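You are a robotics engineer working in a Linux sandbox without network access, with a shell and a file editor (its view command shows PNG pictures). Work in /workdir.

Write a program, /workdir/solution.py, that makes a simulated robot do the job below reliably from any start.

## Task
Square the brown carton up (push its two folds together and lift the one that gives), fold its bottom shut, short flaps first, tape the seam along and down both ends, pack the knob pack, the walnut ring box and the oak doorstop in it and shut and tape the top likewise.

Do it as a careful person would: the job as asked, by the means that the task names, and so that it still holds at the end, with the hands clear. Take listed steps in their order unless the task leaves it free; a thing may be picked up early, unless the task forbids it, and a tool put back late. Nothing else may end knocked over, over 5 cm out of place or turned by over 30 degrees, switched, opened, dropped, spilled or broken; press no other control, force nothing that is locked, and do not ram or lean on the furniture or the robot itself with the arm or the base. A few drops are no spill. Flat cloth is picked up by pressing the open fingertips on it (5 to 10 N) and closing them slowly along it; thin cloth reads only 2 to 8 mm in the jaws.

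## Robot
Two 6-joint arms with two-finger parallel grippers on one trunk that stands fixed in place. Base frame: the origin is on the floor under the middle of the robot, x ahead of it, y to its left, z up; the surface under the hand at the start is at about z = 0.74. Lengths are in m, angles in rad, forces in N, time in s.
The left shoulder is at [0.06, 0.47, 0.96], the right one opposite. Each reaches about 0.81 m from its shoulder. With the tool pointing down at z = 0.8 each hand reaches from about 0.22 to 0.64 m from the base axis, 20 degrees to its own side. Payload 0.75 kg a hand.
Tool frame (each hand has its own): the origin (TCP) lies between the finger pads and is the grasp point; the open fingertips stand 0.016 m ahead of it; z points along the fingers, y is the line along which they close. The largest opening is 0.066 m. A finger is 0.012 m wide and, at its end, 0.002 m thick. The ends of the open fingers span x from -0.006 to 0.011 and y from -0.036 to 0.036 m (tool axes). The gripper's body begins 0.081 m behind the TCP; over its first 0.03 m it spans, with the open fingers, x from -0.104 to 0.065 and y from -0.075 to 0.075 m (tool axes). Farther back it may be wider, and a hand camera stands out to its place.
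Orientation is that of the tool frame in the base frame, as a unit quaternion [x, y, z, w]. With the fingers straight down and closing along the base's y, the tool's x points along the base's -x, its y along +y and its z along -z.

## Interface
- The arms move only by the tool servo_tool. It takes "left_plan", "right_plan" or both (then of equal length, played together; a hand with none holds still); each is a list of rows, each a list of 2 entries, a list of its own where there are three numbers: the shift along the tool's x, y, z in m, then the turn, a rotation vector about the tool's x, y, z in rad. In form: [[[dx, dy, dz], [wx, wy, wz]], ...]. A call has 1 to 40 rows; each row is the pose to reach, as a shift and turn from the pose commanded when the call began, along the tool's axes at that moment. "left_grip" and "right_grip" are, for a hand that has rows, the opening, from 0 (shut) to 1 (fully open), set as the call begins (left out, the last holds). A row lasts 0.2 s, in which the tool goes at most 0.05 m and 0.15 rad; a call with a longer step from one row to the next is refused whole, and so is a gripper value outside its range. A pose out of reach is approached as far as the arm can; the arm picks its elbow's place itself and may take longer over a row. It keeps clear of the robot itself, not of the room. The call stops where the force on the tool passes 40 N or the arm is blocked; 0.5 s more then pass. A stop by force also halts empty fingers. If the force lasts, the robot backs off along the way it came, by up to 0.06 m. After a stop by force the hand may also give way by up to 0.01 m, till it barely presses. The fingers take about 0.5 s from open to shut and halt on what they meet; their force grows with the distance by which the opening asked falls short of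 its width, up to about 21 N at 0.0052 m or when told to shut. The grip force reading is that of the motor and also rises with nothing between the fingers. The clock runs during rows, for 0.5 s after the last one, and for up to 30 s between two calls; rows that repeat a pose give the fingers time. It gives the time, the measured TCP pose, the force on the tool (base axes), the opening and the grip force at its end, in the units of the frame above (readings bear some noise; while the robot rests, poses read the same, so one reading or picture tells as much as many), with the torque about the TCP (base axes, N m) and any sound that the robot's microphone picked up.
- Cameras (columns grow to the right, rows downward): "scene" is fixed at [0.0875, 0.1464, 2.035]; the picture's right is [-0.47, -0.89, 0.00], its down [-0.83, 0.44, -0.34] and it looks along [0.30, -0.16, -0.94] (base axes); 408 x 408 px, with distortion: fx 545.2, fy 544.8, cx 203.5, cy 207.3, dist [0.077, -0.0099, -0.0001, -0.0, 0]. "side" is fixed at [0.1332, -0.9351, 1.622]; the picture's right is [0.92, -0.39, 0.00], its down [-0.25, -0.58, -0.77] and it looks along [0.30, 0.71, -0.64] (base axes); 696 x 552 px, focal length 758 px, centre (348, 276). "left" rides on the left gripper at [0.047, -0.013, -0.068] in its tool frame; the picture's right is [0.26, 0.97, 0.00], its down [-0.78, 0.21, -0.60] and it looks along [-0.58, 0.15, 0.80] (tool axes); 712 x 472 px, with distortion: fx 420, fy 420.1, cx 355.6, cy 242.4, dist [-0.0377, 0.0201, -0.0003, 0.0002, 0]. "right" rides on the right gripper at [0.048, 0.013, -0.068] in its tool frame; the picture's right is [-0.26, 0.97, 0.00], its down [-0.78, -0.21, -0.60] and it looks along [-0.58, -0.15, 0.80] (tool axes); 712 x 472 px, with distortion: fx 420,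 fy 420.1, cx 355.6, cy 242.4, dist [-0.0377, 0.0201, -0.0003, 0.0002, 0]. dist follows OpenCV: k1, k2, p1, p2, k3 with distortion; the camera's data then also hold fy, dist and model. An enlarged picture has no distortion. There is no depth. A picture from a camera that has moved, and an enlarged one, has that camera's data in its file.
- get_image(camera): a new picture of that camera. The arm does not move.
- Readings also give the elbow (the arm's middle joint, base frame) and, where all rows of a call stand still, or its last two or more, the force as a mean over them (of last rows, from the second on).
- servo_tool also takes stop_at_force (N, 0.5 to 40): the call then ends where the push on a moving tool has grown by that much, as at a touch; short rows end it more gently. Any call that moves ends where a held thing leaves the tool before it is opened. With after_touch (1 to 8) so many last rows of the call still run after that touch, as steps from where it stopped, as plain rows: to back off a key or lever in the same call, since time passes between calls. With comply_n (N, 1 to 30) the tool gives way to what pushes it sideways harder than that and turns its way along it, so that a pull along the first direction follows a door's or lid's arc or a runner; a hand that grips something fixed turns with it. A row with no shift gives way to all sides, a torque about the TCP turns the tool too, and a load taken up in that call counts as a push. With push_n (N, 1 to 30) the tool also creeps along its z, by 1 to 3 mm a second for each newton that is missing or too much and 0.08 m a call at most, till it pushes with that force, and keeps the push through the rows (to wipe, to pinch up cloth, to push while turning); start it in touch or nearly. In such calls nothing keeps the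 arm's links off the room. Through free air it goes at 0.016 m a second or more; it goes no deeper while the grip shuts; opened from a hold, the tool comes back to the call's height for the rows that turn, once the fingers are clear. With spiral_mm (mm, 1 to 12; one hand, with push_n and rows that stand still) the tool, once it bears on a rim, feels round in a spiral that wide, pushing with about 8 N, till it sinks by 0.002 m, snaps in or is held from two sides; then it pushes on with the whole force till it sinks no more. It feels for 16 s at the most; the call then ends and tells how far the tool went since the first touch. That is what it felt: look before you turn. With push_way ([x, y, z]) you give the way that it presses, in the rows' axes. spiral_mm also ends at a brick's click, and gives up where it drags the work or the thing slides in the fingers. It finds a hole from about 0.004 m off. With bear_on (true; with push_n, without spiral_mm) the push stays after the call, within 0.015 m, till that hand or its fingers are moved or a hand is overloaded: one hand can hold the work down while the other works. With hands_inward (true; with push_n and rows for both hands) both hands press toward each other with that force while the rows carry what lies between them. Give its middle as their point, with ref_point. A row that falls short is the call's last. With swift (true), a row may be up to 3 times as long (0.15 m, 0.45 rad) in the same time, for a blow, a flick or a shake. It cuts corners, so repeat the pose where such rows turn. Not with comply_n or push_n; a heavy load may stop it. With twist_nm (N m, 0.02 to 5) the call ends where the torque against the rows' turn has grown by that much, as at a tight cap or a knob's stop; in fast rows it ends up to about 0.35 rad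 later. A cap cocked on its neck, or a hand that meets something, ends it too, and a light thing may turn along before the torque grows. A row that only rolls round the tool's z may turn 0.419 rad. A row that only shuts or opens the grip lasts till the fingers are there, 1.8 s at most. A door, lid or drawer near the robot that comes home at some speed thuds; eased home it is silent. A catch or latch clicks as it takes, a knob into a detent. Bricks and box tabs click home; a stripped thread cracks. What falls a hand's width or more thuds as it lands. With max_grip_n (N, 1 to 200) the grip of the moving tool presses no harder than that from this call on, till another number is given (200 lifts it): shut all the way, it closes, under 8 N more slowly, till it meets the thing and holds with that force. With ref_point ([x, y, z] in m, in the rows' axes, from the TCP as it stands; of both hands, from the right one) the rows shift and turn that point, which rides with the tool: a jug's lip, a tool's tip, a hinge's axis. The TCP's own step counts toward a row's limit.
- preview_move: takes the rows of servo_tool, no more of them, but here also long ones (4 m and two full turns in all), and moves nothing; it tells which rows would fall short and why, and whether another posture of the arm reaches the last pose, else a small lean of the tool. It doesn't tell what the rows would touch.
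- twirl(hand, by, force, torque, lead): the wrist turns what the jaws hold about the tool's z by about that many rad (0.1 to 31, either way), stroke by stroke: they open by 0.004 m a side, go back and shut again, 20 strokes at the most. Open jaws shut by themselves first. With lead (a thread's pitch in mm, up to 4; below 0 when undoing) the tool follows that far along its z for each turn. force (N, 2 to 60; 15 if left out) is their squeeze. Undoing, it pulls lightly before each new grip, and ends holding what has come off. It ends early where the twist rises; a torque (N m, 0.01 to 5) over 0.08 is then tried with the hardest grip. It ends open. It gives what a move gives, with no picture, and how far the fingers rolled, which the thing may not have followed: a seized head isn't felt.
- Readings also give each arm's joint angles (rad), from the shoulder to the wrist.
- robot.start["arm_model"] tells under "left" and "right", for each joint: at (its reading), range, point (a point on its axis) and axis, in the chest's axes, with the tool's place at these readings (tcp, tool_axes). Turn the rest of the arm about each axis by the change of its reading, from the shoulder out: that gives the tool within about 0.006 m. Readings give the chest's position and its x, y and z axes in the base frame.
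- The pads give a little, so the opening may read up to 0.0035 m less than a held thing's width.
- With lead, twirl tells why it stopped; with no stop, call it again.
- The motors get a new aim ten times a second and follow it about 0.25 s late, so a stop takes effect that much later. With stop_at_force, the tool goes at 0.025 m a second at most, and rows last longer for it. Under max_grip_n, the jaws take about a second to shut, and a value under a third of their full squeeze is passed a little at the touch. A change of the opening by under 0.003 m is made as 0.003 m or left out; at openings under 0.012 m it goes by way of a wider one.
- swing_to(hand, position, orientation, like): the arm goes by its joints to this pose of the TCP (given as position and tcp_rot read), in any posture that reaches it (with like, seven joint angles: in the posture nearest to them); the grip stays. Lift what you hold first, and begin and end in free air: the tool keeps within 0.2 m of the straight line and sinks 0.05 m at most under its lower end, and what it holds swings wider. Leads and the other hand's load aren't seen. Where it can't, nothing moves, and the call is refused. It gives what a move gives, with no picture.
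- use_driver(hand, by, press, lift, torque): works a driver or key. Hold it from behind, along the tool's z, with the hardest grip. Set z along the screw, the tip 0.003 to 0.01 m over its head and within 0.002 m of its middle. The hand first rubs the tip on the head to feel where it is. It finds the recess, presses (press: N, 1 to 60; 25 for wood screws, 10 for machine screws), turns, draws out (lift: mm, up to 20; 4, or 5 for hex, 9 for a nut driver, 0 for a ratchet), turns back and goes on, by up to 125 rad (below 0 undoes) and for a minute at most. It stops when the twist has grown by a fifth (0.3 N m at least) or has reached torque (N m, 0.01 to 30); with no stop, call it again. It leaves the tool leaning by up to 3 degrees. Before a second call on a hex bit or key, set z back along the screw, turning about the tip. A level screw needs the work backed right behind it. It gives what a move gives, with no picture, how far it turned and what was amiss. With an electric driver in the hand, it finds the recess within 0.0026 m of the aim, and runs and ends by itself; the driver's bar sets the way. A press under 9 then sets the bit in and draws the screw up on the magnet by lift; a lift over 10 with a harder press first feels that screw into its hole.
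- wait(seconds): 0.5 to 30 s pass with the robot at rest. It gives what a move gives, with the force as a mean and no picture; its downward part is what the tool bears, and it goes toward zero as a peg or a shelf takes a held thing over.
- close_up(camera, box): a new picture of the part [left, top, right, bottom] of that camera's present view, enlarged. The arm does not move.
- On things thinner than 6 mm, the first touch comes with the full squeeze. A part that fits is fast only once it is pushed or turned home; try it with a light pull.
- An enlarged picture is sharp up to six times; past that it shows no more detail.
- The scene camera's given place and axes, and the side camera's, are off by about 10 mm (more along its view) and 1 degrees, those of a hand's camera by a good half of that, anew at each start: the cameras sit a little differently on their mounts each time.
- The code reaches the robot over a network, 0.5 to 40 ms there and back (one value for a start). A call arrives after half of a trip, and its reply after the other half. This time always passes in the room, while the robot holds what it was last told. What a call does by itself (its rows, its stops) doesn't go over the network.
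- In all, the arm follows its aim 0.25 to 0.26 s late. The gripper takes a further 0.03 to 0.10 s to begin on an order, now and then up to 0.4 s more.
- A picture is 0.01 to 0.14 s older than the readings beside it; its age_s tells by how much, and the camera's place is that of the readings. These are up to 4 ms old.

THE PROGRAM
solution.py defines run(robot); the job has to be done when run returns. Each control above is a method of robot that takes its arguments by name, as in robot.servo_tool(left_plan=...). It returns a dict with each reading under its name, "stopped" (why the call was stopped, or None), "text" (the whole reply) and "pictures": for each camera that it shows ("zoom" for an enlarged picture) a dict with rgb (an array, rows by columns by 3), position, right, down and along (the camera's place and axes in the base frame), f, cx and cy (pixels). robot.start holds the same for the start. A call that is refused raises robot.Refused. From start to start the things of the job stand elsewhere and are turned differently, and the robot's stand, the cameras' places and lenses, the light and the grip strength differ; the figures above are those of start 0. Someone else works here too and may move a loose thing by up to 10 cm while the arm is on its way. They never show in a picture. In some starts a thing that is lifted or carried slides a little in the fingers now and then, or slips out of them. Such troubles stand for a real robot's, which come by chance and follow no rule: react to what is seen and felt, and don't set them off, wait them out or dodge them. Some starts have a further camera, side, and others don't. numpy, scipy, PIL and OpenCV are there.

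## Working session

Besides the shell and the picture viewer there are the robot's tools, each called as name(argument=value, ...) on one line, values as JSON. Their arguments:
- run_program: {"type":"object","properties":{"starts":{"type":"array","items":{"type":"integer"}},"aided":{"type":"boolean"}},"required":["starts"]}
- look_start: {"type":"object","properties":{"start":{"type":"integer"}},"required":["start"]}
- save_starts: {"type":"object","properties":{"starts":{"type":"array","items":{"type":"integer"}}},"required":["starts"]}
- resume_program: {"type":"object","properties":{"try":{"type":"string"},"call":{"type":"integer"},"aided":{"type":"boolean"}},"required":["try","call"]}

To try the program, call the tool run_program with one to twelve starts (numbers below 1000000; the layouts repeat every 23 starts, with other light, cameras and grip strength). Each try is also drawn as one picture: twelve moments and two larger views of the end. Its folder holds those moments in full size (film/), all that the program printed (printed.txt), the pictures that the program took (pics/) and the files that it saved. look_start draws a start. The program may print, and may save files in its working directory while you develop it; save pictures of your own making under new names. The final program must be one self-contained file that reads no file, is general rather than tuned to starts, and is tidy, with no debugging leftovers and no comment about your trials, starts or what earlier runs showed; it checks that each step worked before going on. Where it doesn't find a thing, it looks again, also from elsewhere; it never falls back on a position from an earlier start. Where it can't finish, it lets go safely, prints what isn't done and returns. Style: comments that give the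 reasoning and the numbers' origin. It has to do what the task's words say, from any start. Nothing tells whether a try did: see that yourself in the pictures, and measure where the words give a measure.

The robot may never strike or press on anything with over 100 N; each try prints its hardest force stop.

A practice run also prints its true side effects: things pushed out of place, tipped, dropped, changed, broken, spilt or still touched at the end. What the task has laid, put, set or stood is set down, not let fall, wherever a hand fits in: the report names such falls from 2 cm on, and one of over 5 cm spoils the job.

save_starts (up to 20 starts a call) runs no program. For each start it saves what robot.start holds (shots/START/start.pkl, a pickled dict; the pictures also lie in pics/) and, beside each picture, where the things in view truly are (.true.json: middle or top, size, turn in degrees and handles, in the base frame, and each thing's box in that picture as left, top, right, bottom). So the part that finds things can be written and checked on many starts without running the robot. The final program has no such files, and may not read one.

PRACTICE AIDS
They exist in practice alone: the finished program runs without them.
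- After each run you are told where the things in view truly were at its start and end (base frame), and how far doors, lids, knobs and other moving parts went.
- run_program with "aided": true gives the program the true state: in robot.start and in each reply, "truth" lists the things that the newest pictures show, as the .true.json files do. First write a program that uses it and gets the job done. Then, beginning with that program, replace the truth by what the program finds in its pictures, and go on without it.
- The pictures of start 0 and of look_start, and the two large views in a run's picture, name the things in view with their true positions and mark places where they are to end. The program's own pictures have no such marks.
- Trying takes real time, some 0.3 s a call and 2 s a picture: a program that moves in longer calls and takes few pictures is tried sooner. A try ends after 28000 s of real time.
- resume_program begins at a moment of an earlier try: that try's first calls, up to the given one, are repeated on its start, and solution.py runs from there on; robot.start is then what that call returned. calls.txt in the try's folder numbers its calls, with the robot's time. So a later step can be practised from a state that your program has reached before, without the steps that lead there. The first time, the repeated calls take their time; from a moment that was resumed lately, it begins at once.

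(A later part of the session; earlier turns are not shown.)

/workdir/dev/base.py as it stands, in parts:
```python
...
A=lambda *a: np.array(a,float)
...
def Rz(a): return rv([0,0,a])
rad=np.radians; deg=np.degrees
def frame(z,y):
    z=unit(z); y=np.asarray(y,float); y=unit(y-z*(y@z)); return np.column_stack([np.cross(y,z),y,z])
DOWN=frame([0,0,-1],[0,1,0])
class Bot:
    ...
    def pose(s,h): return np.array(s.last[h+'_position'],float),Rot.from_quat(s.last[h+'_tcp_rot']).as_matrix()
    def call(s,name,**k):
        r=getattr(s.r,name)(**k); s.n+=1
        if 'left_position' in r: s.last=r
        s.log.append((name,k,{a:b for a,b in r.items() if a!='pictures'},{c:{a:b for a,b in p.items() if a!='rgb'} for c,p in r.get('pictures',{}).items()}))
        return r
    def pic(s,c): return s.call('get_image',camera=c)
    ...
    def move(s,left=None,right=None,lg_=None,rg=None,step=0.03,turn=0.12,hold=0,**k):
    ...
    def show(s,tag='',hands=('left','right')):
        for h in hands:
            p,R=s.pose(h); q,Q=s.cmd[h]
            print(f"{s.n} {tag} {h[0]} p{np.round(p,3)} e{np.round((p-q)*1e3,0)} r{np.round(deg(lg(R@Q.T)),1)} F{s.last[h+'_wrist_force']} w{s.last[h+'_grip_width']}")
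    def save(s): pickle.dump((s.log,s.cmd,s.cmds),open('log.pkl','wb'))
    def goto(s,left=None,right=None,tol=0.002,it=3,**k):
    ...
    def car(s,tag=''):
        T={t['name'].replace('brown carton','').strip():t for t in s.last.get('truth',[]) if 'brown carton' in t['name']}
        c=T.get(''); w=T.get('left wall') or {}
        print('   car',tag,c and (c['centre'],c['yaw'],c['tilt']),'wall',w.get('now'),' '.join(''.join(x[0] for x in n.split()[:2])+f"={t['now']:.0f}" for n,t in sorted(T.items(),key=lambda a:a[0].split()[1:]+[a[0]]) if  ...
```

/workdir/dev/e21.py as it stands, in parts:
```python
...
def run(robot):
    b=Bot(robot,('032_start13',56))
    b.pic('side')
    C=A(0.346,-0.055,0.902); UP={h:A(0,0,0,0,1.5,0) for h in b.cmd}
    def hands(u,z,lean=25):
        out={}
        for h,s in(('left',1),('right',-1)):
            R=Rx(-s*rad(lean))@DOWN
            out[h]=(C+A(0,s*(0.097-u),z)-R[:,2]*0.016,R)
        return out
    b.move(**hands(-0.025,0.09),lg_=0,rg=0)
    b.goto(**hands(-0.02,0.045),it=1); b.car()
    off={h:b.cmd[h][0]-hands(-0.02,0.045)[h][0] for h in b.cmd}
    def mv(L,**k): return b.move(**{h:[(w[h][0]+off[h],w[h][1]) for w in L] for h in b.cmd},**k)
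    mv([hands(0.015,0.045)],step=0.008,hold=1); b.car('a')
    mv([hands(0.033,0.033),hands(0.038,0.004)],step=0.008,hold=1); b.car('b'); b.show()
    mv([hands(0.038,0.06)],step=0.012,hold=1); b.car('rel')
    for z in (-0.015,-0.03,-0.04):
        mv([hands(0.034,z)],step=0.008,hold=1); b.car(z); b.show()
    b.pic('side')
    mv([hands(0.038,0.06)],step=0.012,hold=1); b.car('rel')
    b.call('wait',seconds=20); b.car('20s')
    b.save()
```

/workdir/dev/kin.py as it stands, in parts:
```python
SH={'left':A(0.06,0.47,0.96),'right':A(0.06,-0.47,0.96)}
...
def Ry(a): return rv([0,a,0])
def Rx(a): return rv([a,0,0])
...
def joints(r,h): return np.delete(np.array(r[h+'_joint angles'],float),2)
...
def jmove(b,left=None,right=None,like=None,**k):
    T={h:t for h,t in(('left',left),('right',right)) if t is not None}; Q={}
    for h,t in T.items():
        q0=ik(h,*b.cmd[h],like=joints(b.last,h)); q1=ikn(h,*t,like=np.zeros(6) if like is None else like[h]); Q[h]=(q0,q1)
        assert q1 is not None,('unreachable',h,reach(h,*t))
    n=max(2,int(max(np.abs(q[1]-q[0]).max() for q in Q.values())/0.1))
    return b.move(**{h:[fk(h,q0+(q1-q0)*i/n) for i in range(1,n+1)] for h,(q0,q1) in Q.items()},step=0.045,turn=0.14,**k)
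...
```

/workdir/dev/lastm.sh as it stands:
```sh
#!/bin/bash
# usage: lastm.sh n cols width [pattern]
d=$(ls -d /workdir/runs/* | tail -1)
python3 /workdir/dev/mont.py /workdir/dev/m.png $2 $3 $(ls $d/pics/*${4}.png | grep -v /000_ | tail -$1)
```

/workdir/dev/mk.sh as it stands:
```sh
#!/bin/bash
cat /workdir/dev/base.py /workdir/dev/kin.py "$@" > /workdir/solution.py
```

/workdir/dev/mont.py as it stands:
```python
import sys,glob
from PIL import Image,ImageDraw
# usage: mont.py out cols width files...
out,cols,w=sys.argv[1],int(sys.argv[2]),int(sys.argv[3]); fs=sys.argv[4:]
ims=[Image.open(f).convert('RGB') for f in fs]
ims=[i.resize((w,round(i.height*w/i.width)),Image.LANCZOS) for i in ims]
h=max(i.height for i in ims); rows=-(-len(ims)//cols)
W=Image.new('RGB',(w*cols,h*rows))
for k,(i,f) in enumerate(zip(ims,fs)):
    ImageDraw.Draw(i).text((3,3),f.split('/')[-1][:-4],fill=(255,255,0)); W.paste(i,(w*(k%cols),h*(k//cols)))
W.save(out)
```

resume_program(try="032_start13", call=56, aided=true)

```text
start 13: the program ran to its end; ended at 123 s after 13 calls; force stops 0; side effects: none; picture: runs/033_start13/film.png
truly, at the start (base frame, m): brown carton middle [0.39, -0.09, 0.742], turned -90.0 degrees; knob pack middle [0.55, 0.005, 0.756], turned 97.0 degrees; brown carton inside top [0.348, -0.09, 0.808], turned -90.0 degrees; walnut ring box middle [0.393, 0.183, 0.759], turned 20.0 degrees; oak doorstop middle [0.466, 0.117, 0.757], turned 88.0 degrees; brown carton front bottom flap middle [0.309, -0.09, 0.742], turned to 0.0 degrees (shut 90.0, open 0.0); brown carton left bottom flap middle [0.313, -0.06, 0.748], turned to 0.0 degrees (shut 90.0, open 0.0); brown carton back bottom flap middle [0.309, -0.22, 0.75], turned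 to 0.0 degrees (shut 90.0, open 0.0); brown carton left wall middle [0.39, -0.06, 0.748], turned to 2.0 degrees (shut 90.0, open 0.0); brown carton back wall middle [0.39, -0.22, 0.75], turned to 178.0 degrees (shut 90.0, open 0.0); brown carton left top flap middle [0.467, -0.06, 0.748], turned to 0.0 degrees (shut 90.0, open 0.0); brown carton front top flap middle [0.471, -0.09, 0.742], turned to 0.0 degrees (shut 90.0, open 0.0); brown carton back top flap middle [0.471, -0.22, 0.75], turned to 0.0 degrees (shut 90.0, open 0.0); red tape gun middle [0.434, -0.461, 0.769], turned 10.0 degrees; carton leaflet middle [0.719, -0.155, 0.873], turned -90.0 degrees
truly, at the end (base frame, m): brown carton middle [0.274, -0.053, 0.854], turned -88.0 degrees; knob pack middle [0.598, 0.008, 0.756], turned 90.0 degrees; brown carton inside top [0.341, -0.051, 0.896], turned -88.0 degrees; walnut ring box middle [0.393, 0.183, 0.759], turned 20.0 degrees; oak doorstop middle [0.466, 0.117, 0.757], turned 88.0 degrees; brown carton left bottom flap middle [0.338, 0.012, 0.91], turned to 69.6 degrees (shut 90.0, open 0.0); brown carton right bottom flap middle [0.344, -0.12, 0.91], turned to 68.9 degrees (shut 90.0, open 0.0); brown carton back bottom flap middle [0.409, -0.055, 0.935], turned to -1.4 degrees (shut 90.0, open 0.0); brown carton front bottom flap middle [0.273, -0.053, 0.935], turned to -1.4 degrees (shut 90.0, open 0.0); brown carton left wall middle [0.338, 0.043, 0.854], turned to 87.0 degrees (shut 90.0, open 0.0); brown carton right wall middle [0.344, -0.151, 0.854], turned to 87.0 degrees (shut 90.0, open 0.0); brown carton back wall middle [0.408, -0.055, 0.854], turned to 93.0 degrees (shut 90.0, open 0.0); brown carton left top flap middle [0.338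, 0.043, 0.777], turned to 0.0 degrees (shut 90.0, open 0.0); brown carton right top flap middle [0.344, -0.151, 0.777], turned to -0.0 degrees (shut 90.0, open 0.0); brown carton front top flap middle [0.275, -0.053, 0.773], turned to 1.5 degrees (shut 90.0, open 0.0); brown carton back top flap middle [0.408, -0.055, 0.773], turned to -1.1 degrees (shut 90.0, open 0.0)
truly, parts that move: brown carton front bottom flap turns from 90 (shut) to 0 (open) degrees: 0 at the start, -2.7 to 0.2 on the way, -1.4 at the end; brown carton left bottom flap turns from 90 (shut) to 0 (open) degrees: 0 at the start, -15.3 to 131 on the way, 69.6 at the end; brown carton back bottom flap turns from 90 (shut) to 0 (open) degrees: 0 at the start, -1.6 to 0.9 on the way, -1.4 at the end; brown carton left wall turns from 90 (shut) to 0 (open) degrees: 2 at the start, 2 to 89 on the way, 87 at the end; brown carton back wall turns from 90 (shut) to 0 (open) degrees: 178 at the start, 91 to 178 on the way, 93 at the end; brown carton left top flap turns from 90 (shut) to 0 (open) degrees: 0 at the start, 0 to 0 on the way, 0 at the end; brown carton front top flap turns from 90 (shut) to 0 (open) degrees: 0 at the start, -0.4 to 1.5 on the way, 1.5 at the end; brown carton back top flap turns from 90 (shut) to 0 (open) degrees: 0 at the start, -1.1 to 3.2 on the way, -1.1 at the end
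   car  ([0.277, -0.051, 0.854], -89.0, 90) wall 86.6 bb=1 fb=0 lb=-1 rb=-1 bt=-0 ft=1 lt=0 rt=-0
   car a ([0.282, -0.051, 0.854], -89.0, 90) wall 86.5 bb=1 fb=0 lb=12 rb=11 bt=2 ft=1 lt=0 rt=-0
   car b ([0.284, -0.051, 0.854], -89.0, 90) wall 86.6 bb=-2 fb=-1 lb=73 rb=74 bt=3 ft=-0 lt=0 rt=-0
62  l p[0.351 0.01  0.927] e[ 8.  1. 12.] r[-1.1 -0.9  0.9] F[1.4, 2.5, 7.4] w0.0
62  r p[ 0.35  -0.121  0.925] e[ 7. -2. 11.] r[ 1.2 -0.7 -0.7] F[0.2, -3.8, 8.4] w0.0
   car rel ([0.278, -0.054, 0.854], -88.0, 90) wall 86.4 bb=-2 fb=-1 lb=38 rb=40 bt=-0 ft=2 lt=0 rt=-0
   car -0.015 ([0.28, -0.055, 0.854], -88.0, 90) wall 87.1 bb=-2 fb=-2 lb=101 rb=103 bt=0 ft=1 lt=0 rt=-0
64  l p[0.347 0.008 0.909] e[ 4. -5. 13.] r[-1.6 -1.   0.4] F[2.0, -2.4, 5.8] w0.0
64  r p[ 0.346 -0.118  0.906] e[ 3.  6. 11.] r[ 1.6 -0.8 -0.3] F[1.7, 2.5, 5.5] w0.0
   car -0.03 ([0.28, -0.055, 0.854], -88.0, 90) wall 87.1 bb=-2 fb=-2 lb=123 rb=121 bt=-0 ft=1 lt=0 rt=-0
65  l p[0.347 0.009 0.893] e[ 4. -5. 12.] r[-1.2 -0.8  0.5] F[0.2, -1.3, 5.0] w0.0
65  r p[ 0.346 -0.118  0.892] e[ 3.  6. 12.] r[ 1.6 -0.8 -0.3] F[2.1, 2.0, 6.6] w0.0
   car -0.04 ([0.28, -0.055, 0.854], -88.0, 90) wall 87.1 bb=-2 fb=-3 lb=131 rb=130 bt=-0 ft=1 lt=0 rt=-0
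66  l p[0.347 0.008 0.884] e[ 4. -5. 14.] r[-1.5 -0.8  0.5] F[1.2, -1.7, 5.9] w0.0
66  r p[ 0.347 -0.117  0.882] e[ 4.  6. 12.] r[ 1.5 -0.7 -0.1] F[0.5, 1.6, 6.2] w0.0
   car rel ([0.274, -0.053, 0.854], -88.0, 90) wall 87.0 bb=-1 fb=-1 lb=70 rb=69 bt=-1 ft=2 lt=0 rt=-0
   car 20s ([0.274, -0.053, 0.854], -88.0, 90) wall 87.0 bb=-1 fb=-1 lb=70 rb=69 bt=-1 ft=2 lt=0 rt=-0
```

```bash
cd /workdir
cat > dev/e22.py <<'EOF'
START=13
def run(robot):
    b=Bot(robot,('033_start13',69))
    b.pic('side')
    C=A(0.341,-0.054,0.905); UP={h:A(0,0,0,0,1.5,0) for h in b.cmd}
    def hands(u,z,lean=48):
        out={}
        for h,s in(('left',1),('right',-1)):
            R=frame([0,-s*np.sin(rad(lean)),-np.cos(rad(lean))],[s,0,0])
            out[h]=(C+A(-s*(0.068-u),s*0.004,z)-R[:,2]*0.016,R)
        return out
    b.move(**{h:(b.cmd[h][0]+A(0,0,0.04),None) for h in b.cmd})
    H=hands(-0.02,0.1); jmove(b,**{h:(H[h][0]+A(0,s*0.03,0),H[h][1]) for h,s in(('left',1),('right',-1))},like=UP); print(joints(b.last,'left'),joints(b.last,'right'))
    b.goto(**hands(-0.02,0.05),it=1); b.car()
    off={h:b.cmd[h][0]-hands(-0.02,0.05)[h][0] for h in b.cmd}
    def mv(L,**k): return b.move(**{h:[(w[h][0]+off[h],w[h][1]) for w in L] for h in b.cmd},**k)
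    for u,z in((0.012,0.05),(0.025,0.044),(0.036,0.03),(0.04,0.01),(0.04,-0.008)):
        mv([hands(u,z)],step=0.008,hold=1); b.car((u,z)); b.show()
    b.pic('side')
    mv([hands(0.04,-0.025)],step=0.008,hold=1); b.car('deep'); b.show()
    mv([hands(0.035,0.07)],step=0.012,hold=1); b.car('rel')
    b.pic('side')
    b.save()
EOF
dev/mk.sh dev/e22.py
```

```text
(no output)
```

resume_program(try="033_start13", call=69, aided=true)

```text
start 13: the program ran to its end; ended at 140 s after 14 calls; force stops 1, the hardest at 40 N; side effects: parcel back bottom is still touched; parcel front bottom is still touched; picture: runs/034_start13/film.png
truly, at the start (base frame, m): brown carton middle [0.39, -0.09, 0.742], turned -90.0 degrees; knob pack middle [0.55, 0.005, 0.756], turned 97.0 degrees; brown carton inside top [0.348, -0.09, 0.808], turned -90.0 degrees; walnut ring box middle [0.393, 0.183, 0.759], turned 20.0 degrees; oak doorstop middle [0.466, 0.117, 0.757], turned 88.0 degrees; brown carton front bottom flap middle [0.309, -0.09, 0.742], turned to 0.0 degrees (shut 90.0, open 0.0); brown carton left bottom flap middle [0.313, -0.06, 0.748], turned to 0.0 degrees (shut 90.0, open 0.0); brown carton back bottom flap middle [0.309, -0.22, 0.75], turned to 0.0 degrees (shut 90.0, open 0.0); brown carton left wall middle [0.39, -0.06, 0.748], turned to 2.0 degrees (shut 90.0, open 0.0); brown carton back wall middle [0.39, -0.22, 0.75], turned to 178.0 degrees (shut 90.0, open 0.0); brown carton left top flap middle [0.467, -0.06, 0.748], turned to 0.0 degrees (shut 90.0, open 0.0); brown carton front top flap middle [0.471, -0.09, 0.742], turned to 0.0 degrees (shut 90.0, open 0.0); brown carton back top flap middle [0.471, -0.22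, 0.75], turned to 0.0 degrees (shut 90.0, open 0.0); red tape gun middle [0.434, -0.461, 0.769], turned 10.0 degrees; carton leaflet middle [0.719, -0.155, 0.873], turned -90.0 degrees
truly, at the end (base frame, m): brown carton middle [0.289, -0.036, 0.857], turned -114.0 degrees; knob pack middle [0.598, 0.008, 0.756], turned 90.0 degrees; brown carton inside top [0.349, -0.063, 0.9], turned -114.0 degrees; walnut ring box middle [0.393, 0.183, 0.759], turned 20.0 degrees; oak doorstop middle [0.466, 0.117, 0.757], turned 88.0 degrees; brown carton front bottom flap middle [0.293, -0.037, 0.938], turned to 9.3 degrees (shut 90.0, open 0.0); brown carton back bottom flap middle [0.405, -0.088, 0.939], turned to 9.3 degrees (shut 90.0, open 0.0); brown carton right bottom flap middle [0.322, -0.122, 0.914], turned to 70.2 degrees (shut 90.0, open 0.0); brown carton back wall middle [0.411, -0.091, 0.858], turned to 90.1 degrees (shut 90.0, open 0.0); brown carton left bottom flap middle [0.377, -0.003, 0.912], turned to 70.2 degrees (shut 90.0, open 0.0); brown carton right wall middle [0.31, -0.152, 0.859], turned to 89.9 degrees (shut 90.0, open 0.0); brown carton left wall middle [0.39, 0.025, 0.856], turned to 89.9 degrees (shut 90.0, open 0.0); brown carton front top flap middle [0.289, -0.037, 0.776], turned to 0.6 degrees (shut 90.0, open 0.0); brown carton back top flap middle [0.41, -0.092, 0.777], turned to 1.4 degrees (shut 90.0, open 0.0); brown carton right top flap middle [0.31, -0.153, 0.782], turned to -0.0 degrees (shut 90.0, open 0.0); brown carton left top flap middle [0.39, 0.023, 0.779], turned to 0.0 degrees (shut 90.0, open 0.0)
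truly, parts that move: brown carton front bottom flap turns from 90 (shut) to 0 (open) degrees: 0 at the start, -2.7 to 9.4 on the way, 9.3 at the end; brown carton left bottom flap turns from 90 (shut) to 0 (open) degrees: 0 at the start, -3.1 to 131 on the way, 70.2 at the end; brown carton back bottom flap turns from 90 (shut) to 0 (open) degrees: 0 at the start, -1.6 to 9.5 on the way, 9.3 at the end; brown carton left wall turns from 90 (shut) to 0 (open) degrees: 2 at the start, 2 to 89.9 on the way, 89.9 at the end; brown carton back wall turns from 90 (shut) to 0 (open) degrees: 178 at the start, 90.1 to 178 on the way, 90.1 at the end; brown carton left top flap turns from 90 (shut) to 0 (open) degrees: 0 at the start, 0 to 0 on the way, 0 at the end; brown carton front top flap turns from 90 (shut) to 0 (open) degrees: 0 at the start, -11.7 to 1.8 on the way, 0.6 at the end; brown carton back top flap turns from 90 (shut) to 0 (open) degrees: 0 at the start, -1.1 to 12.6 on the way, 1.4 at the end
[ 1.037  0.15   1.766  0.719  0.6   -1.004] [ 0.545  0.279  1.573  0.869  0.991 -1.417]
   car  ([0.275, -0.053, 0.854], -88.0, 90) wall 87.0 bb=-1 fb=-0 lb=70 rb=69 bt=-1 ft=1 lt=0 rt=-0
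   car (0.012, 0.05) ([0.273, -0.054, 0.854], -94.0, 90) wall 89.9 bb=9 fb=9 lb=70 rb=69 bt=-1 ft=1 lt=0 rt=-0
75  l p[ 0.267 -0.044  0.968] e[-18.  -2.   1.] r[ 0.1  0.2 -1.9] F[-9.0, 8.4, 1.8] w0.0
75  r p[ 0.415 -0.078  0.964] e[ 19. -10.   2.] r[ 0.5 -0.8 -2.2] F[11.0, 0.6, 2.9] w0.0
   car (0.025, 0.044) ([0.274, -0.056, 0.854], -96.0, 90) wall 89.9 bb=9 fb=9 lb=70 rb=69 bt=-1 ft=2 lt=0 rt=-0
76  l p[ 0.27  -0.049  0.968] e[-29.  -7.   7.] r[-0.3  0.4 -2.8] F[-12.7, 12.2, 7.6] w0.0
76  r p[ 0.414 -0.085  0.964] e[ 32. -17.   9.] r[ 1.  -1.8 -4. ] F[15.2, -0.6, 5.5] w0.0
   car (0.036, 0.03) ([0.276, -0.056, 0.854], -97.0, 90) wall 89.9 bb=9 fb=9 lb=70 rb=69 bt=-0 ft=1 lt=0 rt=-0
77  l p[ 0.272 -0.054  0.968] e[-37. -13.  21.] r[-1.6  0.1 -3.9] F[-19.0, 18.8, 16.0] w0.0
77  r p[ 0.417 -0.088  0.965] e[ 45. -20.  24.] r[ 2.3 -3.2 -5.7] F[19.1, -2.2, 12.9] w0.0
   car (0.04, 0.01) ([0.282, -0.057, 0.854], -97.0, 90) wall 89.9 bb=9 fb=9 lb=70 rb=70 bt=5 ft=-4 lt=0 rt=-0
78  l p[ 0.278 -0.058  0.967] e[-36. -16.  41.] r[-3.5 -0.6 -4.2] F[-19.6, 21.9, 25.8] w0.0
78  r p[ 0.424 -0.09   0.967] e[ 56. -22.  45.] r[ 4.3 -4.7 -7.1] F[19.4, -6.5, 24.5] w0.0
   car (0.04, -0.008) ([0.291, -0.058, 0.853], -97.0, 90) wall 89.9 bb=10 fb=9 lb=70 rb=70 bt=13 ft=-12 lt=0 rt=-0
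79  l p[ 0.285 -0.062  0.965] e[-29. -21.  56.] r[-5.3 -2.  -3.6] F[-16.3, 17.2, 29.5] w0.0
79  r p[ 0.432 -0.091  0.967] e[ 65. -23.  63.] r[ 5.8 -6.3 -8.3] F[18.6, -9.2, 32.9] w0.0
  STOP stopped in row 3 (right hand): the force on the tool passed its limit at 40 N (the readings are from after the stop); the commanded pose is now the measured one
   car deep ([0.292, -0.058, 0.854], -97.0, 91) wall 89.9 bb=8 fb=9 lb=70 rb=70 bt=12 ft=0 lt=0 rt=-0
81  l p[ 0.284 -0.064  0.965] e[0. 0. 0.] r[0. 0. 0.] F[-1.4, 1.9, 4.2] w0.0
81  r p[ 0.436 -0.092  0.968] e[0. 0. 0.] r[0. 0. 0.] F[1.0, 0.4, 2.8] w0.0
   car rel ([0.289, -0.036, 0.857], -114.0, 89) wall 89.9 bb=9 fb=9 lb=70 rb=70 bt=1 ft=1 lt=0 rt=-0
```

```bash
cd /workdir
cat > dev/e23.py <<'EOF'
START=13
def run(robot):
    b=Bot(robot,('033_start13',69))
    b.pic('side')
    C=A(0.341,-0.054,0.902)
    def hands(u,z,lean=25):
        out={}
        for h,s in(('left',1),('right',-1)):
            R=Rx(-s*rad(lean))@DOWN
            out[h]=(C+A(0,s*(0.097-u),z)-R[:,2]*0.016,R)
        return out
    off={h:b.cmd[h][0]-hands(0.038,0.06)[h][0]+A(0.002,0,0) for h in b.cmd}
    def mv(L,**k): return b.move(**{h:[(w[h][0]+off[h],w[h][1]) for w in L] for h in b.cmd},**k)
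    mv([hands(0.034,-0.04)],step=0.012,hold=1); b.car('dn')
    b.call('wait',seconds=25); b.car('25s')
    mv([hands(0.038,0.04)],step=0.012,hold=1); b.car('rel')
    mv([hands(0.034,-0.035),hands(0.022,-0.04,12)],step=0.008,hold=1); b.car('dn2'); b.show()
    mv([hands(0.012,-0.04,8)],step=0.008,hold=1); b.car('dn3'); b.show()
    b.pic('side')
    mv([hands(0.03,-0.03,15),hands(0.038,0.05)],step=0.012,hold=1); b.car('rel')
    b.save()
EOF
dev/mk.sh dev/e23.py
```

```text
(no output)
```

resume_program(try="033_start13", call=69, aided=true)

```text
start 13: the program ran to its end; ended at 160 s after 8 calls; force stops 0; side effects: none; picture: runs/035_start13/film.png
truly, at the start (base frame, m): brown carton middle [0.39, -0.09, 0.742], turned -90.0 degrees; knob pack middle [0.55, 0.005, 0.756], turned 97.0 degrees; brown carton inside top [0.348, -0.09, 0.808], turned -90.0 degrees; walnut ring box middle [0.393, 0.183, 0.759], turned 20.0 degrees; oak doorstop middle [0.466, 0.117, 0.757], turned 88.0 degrees; brown carton front bottom flap middle [0.309, -0.09, 0.742], turned to 0.0 degrees (shut 90.0, open 0.0); brown carton left bottom flap middle [0.313, -0.06, 0.748], turned to 0.0 degrees (shut 90.0, open 0.0); brown carton back bottom flap middle [0.309, -0.22, 0.75], turned to 0.0 degrees (shut 90.0, open 0.0); brown carton left wall middle [0.39, -0.06, 0.748], turned to 2.0 degrees (shut 90.0, open 0.0); brown carton back wall middle [0.39, -0.22, 0.75], turned to 178.0 degrees (shut 90.0, open 0.0); brown carton left top flap middle [0.467, -0.06, 0.748], turned to 0.0 degrees (shut 90.0, open 0.0); brown carton front top flap middle [0.471, -0.09, 0.742], turned to 0.0 degrees (shut 90.0, open 0.0); brown carton back top flap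 middle [0.471, -0.22, 0.75], turned to 0.0 degrees (shut 90.0, open 0.0); red tape gun middle [0.434, -0.461, 0.769], turned 10.0 degrees; carton leaflet middle [0.719, -0.155, 0.873], turned -90.0 degrees
truly, at the end (base frame, m): brown carton middle [0.267, -0.05, 0.854], turned -88.0 degrees; knob pack middle [0.598, 0.008, 0.756], turned 90.0 degrees; brown carton inside top [0.334, -0.048, 0.896], turned -88.0 degrees; walnut ring box middle [0.393, 0.183, 0.759], turned 20.0 degrees; oak doorstop middle [0.466, 0.117, 0.757], turned 88.0 degrees; brown carton right bottom flap middle [0.337, -0.115, 0.897], turned to 92.4 degrees (shut 90.0, open 0.0); brown carton left bottom flap middle [0.33, 0.012, 0.898], turned to 90.3 degrees (shut 90.0, open 0.0); brown carton back bottom flap middle [0.401, -0.053, 0.935], turned to -1.4 degrees (shut 90.0, open 0.0); brown carton right wall middle [0.336, -0.148, 0.854], turned to 87.0 degrees (shut 90.0, open 0.0); brown carton front bottom flap middle [0.266, -0.05, 0.935], turned to -1.4 degrees (shut 90.0, open 0.0); brown carton left wall middle [0.331, 0.045, 0.854], turned to 87.0 degrees (shut 90.0, open 0.0); brown carton back wall middle [0.401, -0.053, 0.854], turned to 93.0 degrees (shut 90.0, open 0.0); brown carton right top flap middle [0.336, -0.148, 0.777], turned to -0.0 degrees (shut 90.0, open 0.0); brown carton left top flap middle [0.331, 0.045, 0.777], turned to 0.0 degrees (shut 90.0, open 0.0); brown carton back top flap middle [0.4, -0.053, 0.773], turned to 1.2 degrees (shut 90.0, open 0.0); brown carton front top flap middle [0.267, -0.05, 0.773], turned to 0.1 degrees (shut 90.0, open 0.0)
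truly, parts that move: brown carton front bottom flap turns from 90 (shut) to 0 (open) degrees: 0 at the start, -1.4 to 0 on the way, -1.4 at the end; brown carton left bottom flap turns from 90 (shut) to 0 (open) degrees: 0 at the start, 0 to 147.5 on the way, 90.3 at the end; brown carton back bottom flap turns from 90 (shut) to 0 (open) degrees: 0 at the start, -1.4 to 0 on the way, -1.4 at the end; brown carton left wall turns from 90 (shut) to 0 (open) degrees: 2 at the start, 2 to 87 on the way, 87 at the end; brown carton back wall turns from 90 (shut) to 0 (open) degrees: 178 at the start, 93 to 178 on the way, 93 at the end; brown carton left top flap turns from 90 (shut) to 0 (open) degrees: 0 at the start, 0 to 0 on the way, 0 at the end; brown carton front top flap turns from 90 (shut) to 0 (open) degrees: 0 at the start, 0 to 3.4 on the way, 0.1 at the end; brown carton back top flap turns from 90 (shut) to 0 (open) degrees: 0 at the start, -1.2 to 1.2 on the way, 1.2 at the end
   car dn ([0.275, -0.052, 0.854], -88.0, 90) wall 87.0 bb=-1 fb=-1 lb=131 rb=131 bt=0 ft=0 lt=0 rt=-0
   car 25s ([0.275, -0.052, 0.854], -88.0, 90) wall 87.0 bb=-1 fb=-1 lb=131 rb=130 bt=-0 ft=0 lt=0 rt=-0
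   car rel ([0.271, -0.051, 0.854], -89.0, 90) wall 87.0 bb=-1 fb=-1 lb=79 rb=78 bt=-1 ft=1 lt=0 rt=-0
   car dn2 ([0.268, -0.051, 0.854], -88.0, 90) wall 86.8 bb=-1 fb=-1 lb=144 rb=143 bt=-1 ft=3 lt=0 rt=-0
74  l p[0.341 0.015 0.878] e[-4. -7.  6.] r[-1.3 -0.3 -0.3] F[-2.8, -0.9, 1.3] w0.0
74  r p[ 0.344 -0.123  0.88 ] e[-2.  8.  9.] r[ 1.9 -0.7  0.2] F[-1.2, 2.7, 3.7] w0.0
   car dn3 ([0.264, -0.053, 0.854], -88.0, 90) wall 86.9 bb=-1 fb=-1 lb=148 rb=147 bt=-1 ft=2 lt=0 rt=-0
75  l p[0.336 0.017 0.88 ] e[ -9. -14.   8.] r[-2.3 -0.1 -0.9] F[-1.8, -4.2, 1.0] w0.0
75  r p[ 0.339 -0.126  0.879] e[-6. 14.  8.] r[ 2.2 -0.5  0.8] F[-1.7, 6.0, 0.5] w0.0
   car rel ([0.267, -0.05, 0.854], -88.0, 90) wall 87.0 bb=-1 fb=-1 lb=90 rb=92 bt=1 ft=0 lt=0 rt=-0
```

```bash
cd /workdir
tail -1 runs/035_start13/calls.txt; sed -i "s/('033_start13',69)/('035_start13',77)/; s/C=A(0.341,-0.054,0.905)/C=A(0.336,-0.0515,0.905)/; s/    mv(\[hands(0.04,-0.025)\].*/    b.call('wait',seconds=20); b.car('20s')/" dev/e22.py; sed -i "s/b.car((u,z)); b.show()/b.car((u,z))/; s/^    b.pic('side')\n    b.call/XX/" dev/e22.py; sed -i "s/    b.call('wait',seconds=20); b.car('20s')/    b.show(); b.call('wait',seconds=20); b.car('20s')/" dev/e22.py; dev/mk.sh dev/e22.py
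```

```text
77 160.2 s servo_tool
```

resume_program(try="035_start13", call=77, aided=true)

```text
start 13: the program ran to its end; ended at 197 s after 14 calls; force stops 0; side effects: none; picture: runs/036_start13/film.png
truly, at the start (base frame, m): brown carton middle [0.39, -0.09, 0.742], turned -90.0 degrees; knob pack middle [0.55, 0.005, 0.756], turned 97.0 degrees; brown carton inside top [0.348, -0.09, 0.808], turned -90.0 degrees; walnut ring box middle [0.393, 0.183, 0.759], turned 20.0 degrees; oak doorstop middle [0.466, 0.117, 0.757], turned 88.0 degrees; brown carton front bottom flap middle [0.309, -0.09, 0.742], turned to 0.0 degrees (shut 90.0, open 0.0); brown carton left bottom flap middle [0.313, -0.06, 0.748], turned to 0.0 degrees (shut 90.0, open 0.0); brown carton back bottom flap middle [0.309, -0.22, 0.75], turned to 0.0 degrees (shut 90.0, open 0.0); brown carton left wall middle [0.39, -0.06, 0.748], turned to 2.0 degrees (shut 90.0, open 0.0); brown carton back wall middle [0.39, -0.22, 0.75], turned to 178.0 degrees (shut 90.0, open 0.0); brown carton left top flap middle [0.467, -0.06, 0.748], turned to 0.0 degrees (shut 90.0, open 0.0); brown carton front top flap middle [0.471, -0.09, 0.742], turned to 0.0 degrees (shut 90.0, open 0.0); brown carton back top flap middle [0.471, -0.22, 0.75], turned to 0.0 degrees (shut 90.0, open 0.0); red tape gun middle [0.434, -0.461, 0.769], turned 10.0 degrees; carton leaflet middle [0.719, -0.155, 0.873], turned -90.0 degrees
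truly, at the end (base frame, m): brown carton middle [0.235, -0.039, 0.854], turned -103.0 degrees; knob pack middle [0.598, 0.008, 0.756], turned 90.0 degrees; brown carton inside top [0.3, -0.054, 0.896], turned -103.0 degrees; walnut ring box middle [0.393, 0.183, 0.759], turned 20.0 degrees; oak doorstop middle [0.466, 0.117, 0.757], turned 88.0 degrees; brown carton back bottom flap middle [0.356, -0.063, 0.934], turned to 17.5 degrees (shut 90.0, open 0.0); brown carton front bottom flap middle [0.26, -0.045, 0.922], turned to 52.6 degrees (shut 90.0, open 0.0); brown carton left bottom flap middle [0.315, 0.01, 0.901], turned to 85.4 degrees (shut 90.0, open 0.0); brown carton right bottom flap middle [0.285, -0.114, 0.899], turned to 88.0 degrees (shut 90.0, open 0.0); brown carton back wall middle [0.366, -0.065, 0.854], turned to 88.3 degrees (shut 90.0, open 0.0); brown carton left wall middle [0.322, 0.042, 0.854], turned to 91.7 degrees (shut 90.0, open 0.0); brown carton right wall middle [0.279, -0.147, 0.854], turned to 91.7 degrees (shut 90.0, open 0.0); brown carton back top flap middle [0.366, -0.065, 0.773], turned to -1.0 degrees (shut 90.0, open 0.0); brown carton front top flap middle [0.236, -0.039, 0.773], turned to 1.6 degrees (shut 90.0, open 0.0); brown carton left top flap middle [0.322, 0.042, 0.777], turned to 0.0 degrees (shut 90.0, open 0.0); brown carton right top flap middle [0.279, -0.146, 0.777], turned to -0.0 degrees (shut 90.0, open 0.0)
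truly, parts that move: brown carton front bottom flap turns from 90 (shut) to 0 (open) degrees: 0 at the start, -1.4 to 89.6 on the way, 52.6 at the end; brown carton left bottom flap turns from 90 (shut) to 0 (open) degrees: 0 at the start, 0 to 147.5 on the way, 85.4 at the end; brown carton back bottom flap turns from 90 (shut) to 0 (open) degrees: 0 at the start, -1.4 to 39 on the way, 17.5 at the end; brown carton left wall turns from 90 (shut) to 0 (open) degrees: 2 at the start, 2 to 92.3 on the way, 91.7 at the end; brown carton back wall turns from 90 (shut) to 0 (open) degrees: 178 at the start, 87.7 to 178 on the way, 88.3 at the end; brown carton left top flap turns from 90 (shut) to 0 (open) degrees: 0 at the start, 0 to 0 on the way, 0 at the end; brown carton front top flap turns from 90 (shut) to 0 (open) degrees: 0 at the start, -0.4 to 11.9 on the way, 1.6 at the end; brown carton back top flap turns from 90 (shut) to 0 (open) degrees: 0 at the start, -3.2 to 1.4 on the way, -1 at the end
[ 1.044  0.133  1.792  0.728  0.586 -1.011] [ 0.553  0.269  1.59   0.871  0.981 -1.408]
   car  ([0.269, -0.051, 0.854], -88.0, 90) wall 87.1 bb=-1 fb=1 lb=84 rb=84 bt=1 ft=-0 lt=0 rt=-0
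   car (0.012, 0.05) ([0.27, -0.052, 0.854], -97.0, 90) wall 92.0 bb=12 fb=11 lb=84 rb=84 bt=1 ft=0 lt=0 rt=-0
   car (0.025, 0.044) ([0.27, -0.052, 0.854], -97.0, 90) wall 91.3 bb=20 fb=21 lb=85 rb=85 bt=1 ft=0 lt=0 rt=-0
   car (0.036, 0.03) ([0.271, -0.051, 0.854], -97.0, 90) wall 90.7 bb=35 fb=34 lb=86 rb=85 bt=1 ft=-0 lt=0 rt=-0
   car (0.04, 0.01) ([0.271, -0.051, 0.854], -97.0, 90) wall 90.6 bb=39 fb=49 lb=86 rb=87 bt=1 ft=-0 lt=0 rt=-0
   car (0.04, -0.008) ([0.249, -0.046, 0.853], -100.0, 89) wall 92.3 bb=33 fb=89 lb=90 rb=90 bt=-3 ft=12 lt=0 rt=-0
88  l p[ 0.308 -0.045  0.922] e[ 0. -5. 14.] r[-1.6 -0.9 -0.1] F[0.1, -0.7, 6.1] w0.0
88  r p[ 0.381 -0.068  0.924] e[17. -3. 19.] r[ 1.8 -1.5 -2.1] F[3.7, -1.5, 10.2] w0.0
   car 20s ([0.249, -0.046, 0.853], -100.0, 90) wall 92.3 bb=33 fb=90 lb=90 rb=90 bt=-3 ft=12 lt=0 rt=-0
   car rel ([0.235, -0.039, 0.854], -103.0, 90) wall 91.7 bb=18 fb=53 lb=85 rb=88 bt=-1 ft=2 lt=0 rt=-0
```

```bash
cd /workdir; dev/lastm.sh 2 2 640
```

```text
(no output)
```

View /workdir/dev/m.png

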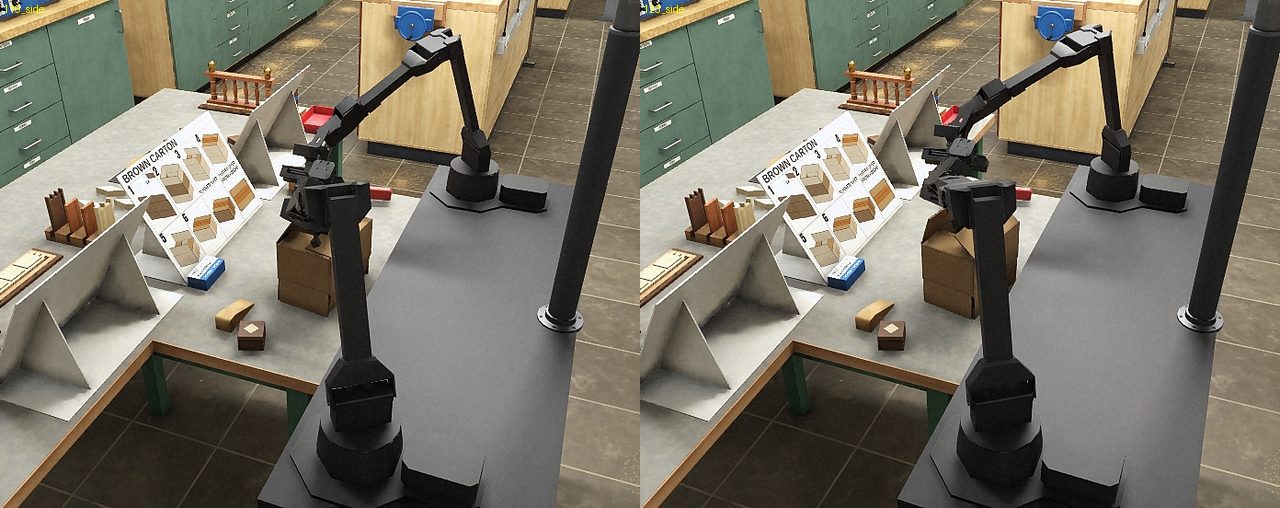

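```bash
cd /workdir
cat >> dev/kin.py <<'EOF'
UP={h:A(0,0,0,0,1.5,0) for h in SH}
SIDE={'left':1,'right':-1}
def tip(p,R): return (np.asarray(p,float)-R[:,2]*0.016,R)
class Trk:
    def __init__(s,b): s.b=b; s.bias={h:np.zeros(3) for h in SH}
    def go(s,L,gain=0.0,mask=A(1,1,1),lim=0.03,**k):
        L=L if isinstance(L,list) else [L]; k.setdefault('hold',1)
        r=s.b.move(**{h:[(w[h][0]+s.bias[h],w[h][1]) for w in L] for h in L[0]},**k)
        for h in L[0]:
            s.bias[h]=np.clip(s.bias[h]+gain*mask*(L[-1][h][0]-s.b.pose(h)[0]),-lim,lim)
        return r
    def settle(s,w,n=2,**k):
        for i in range(n+1):
            s.go(w,gain=0.9 if i<n else 0,**k)
            if max(np.linalg.norm(w[h][0]-s.b.pose(h)[0]) for h in w)<0.0015: break
    def zero(s):
        for h in s.bias: s.bias[h]=np.zeros(3)
def centre(b):
    l,r=b.T('brown carton left wall'),b.T('brown carton right wall')
    p,q=A(*l['centre']),A(*r['centre']); d=p-q
    return (p+q)/2,np.arctan2(-d[0],d[1])
def arc(a,r,t=0.005): a=rad(a); return r*np.sin(a)-t*np.cos(a), r*np.cos(a)+t*np.sin(a)
def short_flaps(b,C,yaw):
    T=Trk(b); Y=Rz(yaw)
    def hands(u,z,lean=25): return {h:tip(C+Y@A(0,s*(0.097-u),z-0.004),Y@Rx(-s*rad(lean))@DOWN) for h,s in SIDE.items()}
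    T.go(hands(-0.025,0.09),lg_=0,rg=0); T.settle(hands(-0.02,0.042),1)
    for A_ in ((0,15,30),(45,60,75),(90,105,120),(135,150),(155,)):
        T.go([hands(*arc(a,0.042),np.interp(a,[100,140],[25,10])) for a in A_],gain=0.8,step=0.008); b.car(A_[-1])
    b.show(); b.call('wait',seconds=10)
    T.go([hands(*arc(a,0.042),np.interp(a,[100,140],[25,10])) for a in (130,110,90)],step=0.012); T.zero(); T.go(hands(0.04,0.09)); b.car('rel')
def long_hands(C,Y,u,z,dy=0,lean=48,out=18):
    return {h:tip(C+Y@A(-s*(0.067-u),s*dy,z),Y@Ry(-s*rad(out))@frame([0,-s*np.sin(rad(lean)),-np.cos(rad(lean))],[s,0,0])) for h,s in SIDE.items()}
def long_flaps(b,C,yaw):
    T=Trk(b); Y=Rz(yaw)
    jmove(b,**long_hands(C,Y,-0.025,0.1,0.03),like=UP); T.settle(long_hands(C,Y,-0.02,0.048),1)
    for A_ in ((0,10,20),(30,40),(50,60),(70,80),(90,)):
        T.go([long_hands(C,Y,*arc(a,0.048,0.004)) for a in A_],gain=0.8,step=0.008); b.car(A_[-1])
    T.go(long_hands(C,Y,0.048,0)); b.car('dn'); b.show()
    return T
EOF
cat > dev/e24.py <<'EOF'
START=13
def run(robot):
    b=Bot(robot,('032_start13',50))
    b.pic('side')
    mv=lambda d,**k:b.move(**{h:(b.cmd[h][0]+d,None) for h in SH},**k)
    mv(A(0.035,0.01,0),step=0.01); mv(A(0,0,-0.023),step=0.006,hold=1)
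    mv(A(0,0,0),lg_=0.5,rg=0.5,hold=2)
    b.move(**{h:(b.cmd[h][0]+A(0,0,0.06),Ry(rad(-28))@b.cmd[h][1]) for h in SH}); b.car()
    b.pic('side'); C,yaw=centre(b); C[2]=0.902; print(C,deg(yaw))
    short_flaps(b,C,yaw)
    C,yaw=centre(b); C[2]=0.902; print(C,deg(yaw))
    long_flaps(b,C,yaw)
    b.pic('side')
    b.save()
EOF
dev/mk.sh dev/e24.py
```

```text
(no output)
```

resume_program(try="032_start13", call=50, aided=true)

```text
start 13: the program ran to its end; ended at 127 s after 27 calls; force stops 0; side effects: parcel back bottom is still touched; parcel front bottom is still touched; picture: runs/037_start13/film.png
truly, at the start (base frame, m): brown carton middle [0.39, -0.09, 0.742], turned -90.0 degrees; knob pack middle [0.55, 0.005, 0.756], turned 97.0 degrees; brown carton inside top [0.348, -0.09, 0.808], turned -90.0 degrees; walnut ring box middle [0.393, 0.183, 0.759], turned 20.0 degrees; oak doorstop middle [0.466, 0.117, 0.757], turned 88.0 degrees; brown carton front bottom flap middle [0.309, -0.09, 0.742], turned to 0.0 degrees (shut 90.0, open 0.0); brown carton left bottom flap middle [0.313, -0.06, 0.748], turned to 0.0 degrees (shut 90.0, open 0.0); brown carton back bottom flap middle [0.309, -0.22, 0.75], turned to 0.0 degrees (shut 90.0, open 0.0); brown carton left wall middle [0.39, -0.06, 0.748], turned to 2.0 degrees (shut 90.0, open 0.0); brown carton back wall middle [0.39, -0.22, 0.75], turned to 178.0 degrees (shut 90.0, open 0.0); brown carton left top flap middle [0.467, -0.06, 0.748], turned to 0.0 degrees (shut 90.0, open 0.0); brown carton front top flap middle [0.471, -0.09, 0.742], turned to 0.0 degrees (shut 90.0, open 0.0); brown carton back top flap middle [0.471, -0.22, 0.75], turned to 0.0 degrees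 (shut 90.0, open 0.0); red tape gun middle [0.434, -0.461, 0.769], turned 10.0 degrees; carton leaflet middle [0.719, -0.155, 0.873], turned -90.0 degrees
truly, at the end (base frame, m): brown carton middle [0.249, -0.007, 0.854], turned -106.0 degrees; knob pack middle [0.598, 0.008, 0.756], turned 90.0 degrees; brown carton inside top [0.313, -0.026, 0.896], turned -106.0 degrees; walnut ring box middle [0.393, 0.183, 0.759], turned 20.0 degrees; oak doorstop middle [0.466, 0.117, 0.757], turned 88.0 degrees; brown carton back bottom flap middle [0.377, -0.046, 0.935], turned to -0.0 degrees (shut 90.0, open 0.0); brown carton back wall middle [0.377, -0.046, 0.854], turned to 90.9 degrees (shut 90.0, open 0.0); brown carton left bottom flap middle [0.33, 0.035, 0.899], turned to 87.8 degrees (shut 90.0, open 0.0); brown carton right bottom flap middle [0.295, -0.088, 0.9], turned to 87.4 degrees (shut 90.0, open 0.0); brown carton front bottom flap middle [0.276, -0.015, 0.92], turned to 57.7 degrees (shut 90.0, open 0.0); brown carton left wall middle [0.34, 0.066, 0.854], turned to 89.1 degrees (shut 90.0, open 0.0); brown carton right wall middle [0.286, -0.12, 0.854], turned to 89.1 degrees (shut 90.0, open 0.0); brown carton back top flap middle [0.376, -0.046, 0.773], turned to 0.4 degrees (shut 90.0, open 0.0); brown carton left top flap middle [0.34, 0.066, 0.776], turned to 0.0 degrees (shut 90.0, open 0.0); brown carton right top flap middle [0.286, -0.12, 0.777], turned to -0.0 degrees (shut 90.0, open 0.0); brown carton front top flap middle [0.249, -0.007, 0.773], turned to 0.9 degrees (shut 90.0, open 0.0)
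truly, parts that move: brown carton front bottom flap turns from 90 (shut) to 0 (open) degrees: 0 at the start, -3.2 to 57.7 on the way, 57.7 at the end; brown carton left bottom flap turns from 90 (shut) to 0 (open) degrees: 0 at the start, -15.2 to 146.3 on the way, 87.8 at the end; brown carton back bottom flap turns from 90 (shut) to 0 (open) degrees: 0 at the start, -0.2 to 12.8 on the way, -0 at the end; brown carton left wall turns from 90 (shut) to 0 (open) degrees: 2 at the start, 2 to 92.8 on the way, 89.1 at the end; brown carton back wall turns from 90 (shut) to 0 (open) degrees: 178 at the start, 87.2 to 178 on the way, 90.9 at the end; brown carton left top flap turns from 90 (shut) to 0 (open) degrees: 0 at the start, 0 to 0 on the way, 0 at the end; brown carton front top flap turns from 90 (shut) to 0 (open) degrees: 0 at the start, 0 to 4.2 on the way, 0.9 at the end; brown carton back top flap turns from 90 (shut) to 0 (open) degrees: 0 at the start, -0.3 to 3.3 on the way, 0.4 at the end
   car  ([0.313, -0.045, 0.854], -89.0, 90) wall 87.4 bb=1 fb=0 lb=-2 rb=-2 bt=0 ft=1 lt=0 rt=-0
[ 0.3805 -0.0465  0.902 ] 0.8905362533605721
   car 30 ([0.319, -0.044, 0.854], -89.0, 90) wall 87.4 bb=1 fb=0 lb=13 rb=13 bt=3 ft=0 lt=0 rt=-0
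   car 75 ([0.32, -0.045, 0.854], -89.0, 90) wall 87.6 bb=1 fb=0 lb=70 rb=71 bt=3 ft=0 lt=0 rt=-0
   car 120 ([0.315, -0.045, 0.854], -89.0, 90) wall 87.5 bb=1 fb=0 lb=110 rb=110 bt=-0 ft=4 lt=0 rt=-0
   car 150 ([0.312, -0.045, 0.854], -89.0, 90) wall 87.1 bb=1 fb=-3 lb=137 rb=135 bt=-0 ft=4 lt=0 rt=-0
   car 155 ([0.313, -0.045, 0.854], -89.0, 90) wall 87.0 bb=1 fb=-3 lb=146 rb=146 bt=-0 ft=4 lt=0 rt=-0
64  l p[0.373 0.022 0.876] e[ -5. -12.   6.] r[-1.2 -0.7 -0.5] F[4.1, -9.7, 5.6] w0.0
64  r p[ 0.378 -0.116  0.877] e[-4. 12.  6.] r[ 1.3 -0.2  0.6] F[1.6, 5.7, 6.0] w0.0
   car rel ([0.315, -0.043, 0.854], -88.0, 90) wall 87.0 bb=1 fb=-2 lb=90 rb=92 bt=1 ft=1 lt=0 rt=-0
[ 0.3815 -0.0445  0.902 ] 1.4840146756621075
   car 20 ([0.313, -0.042, 0.854], -98.0, 90) wall 92.8 bb=9 fb=9 lb=88 rb=88 bt=0 ft=1 lt=0 rt=-0
   car 40 ([0.311, -0.045, 0.854], -99.0, 89) wall 92.5 bb=13 fb=26 lb=88 rb=88 bt=0 ft=2 lt=0 rt=-0
   car 60 ([0.248, -0.005, 0.854], -106.0, 90) wall 89.0 bb=0 fb=36 lb=88 rb=88 bt=0 ft=1 lt=0 rt=-0
   car 80 ([0.249, -0.007, 0.854], -106.0, 90) wall 89.1 bb=-0 fb=46 lb=88 rb=88 bt=1 ft=0 lt=0 rt=-0
   car 90 ([0.249, -0.007, 0.854], -106.0, 90) wall 89.1 bb=-0 fb=56 lb=88 rb=87 bt=1 ft=1 lt=0 rt=-0
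   car dn ([0.249, -0.007, 0.854], -106.0, 90) wall 89.1 bb=-0 fb=58 lb=88 rb=87 bt=0 ft=1 lt=0 rt=-0
76  l p[ 0.366 -0.032  0.918] e[15.  2. 20.] r[-1.8 -1.8  1.2] F[2.6, 0.8, 10.6] w0.0
76  r p[ 0.404 -0.055  0.914] e[0. 3. 6.] r[ 0.4 -0.6  0.1] F[1.4, 0.4, 1.4] w0.0
```

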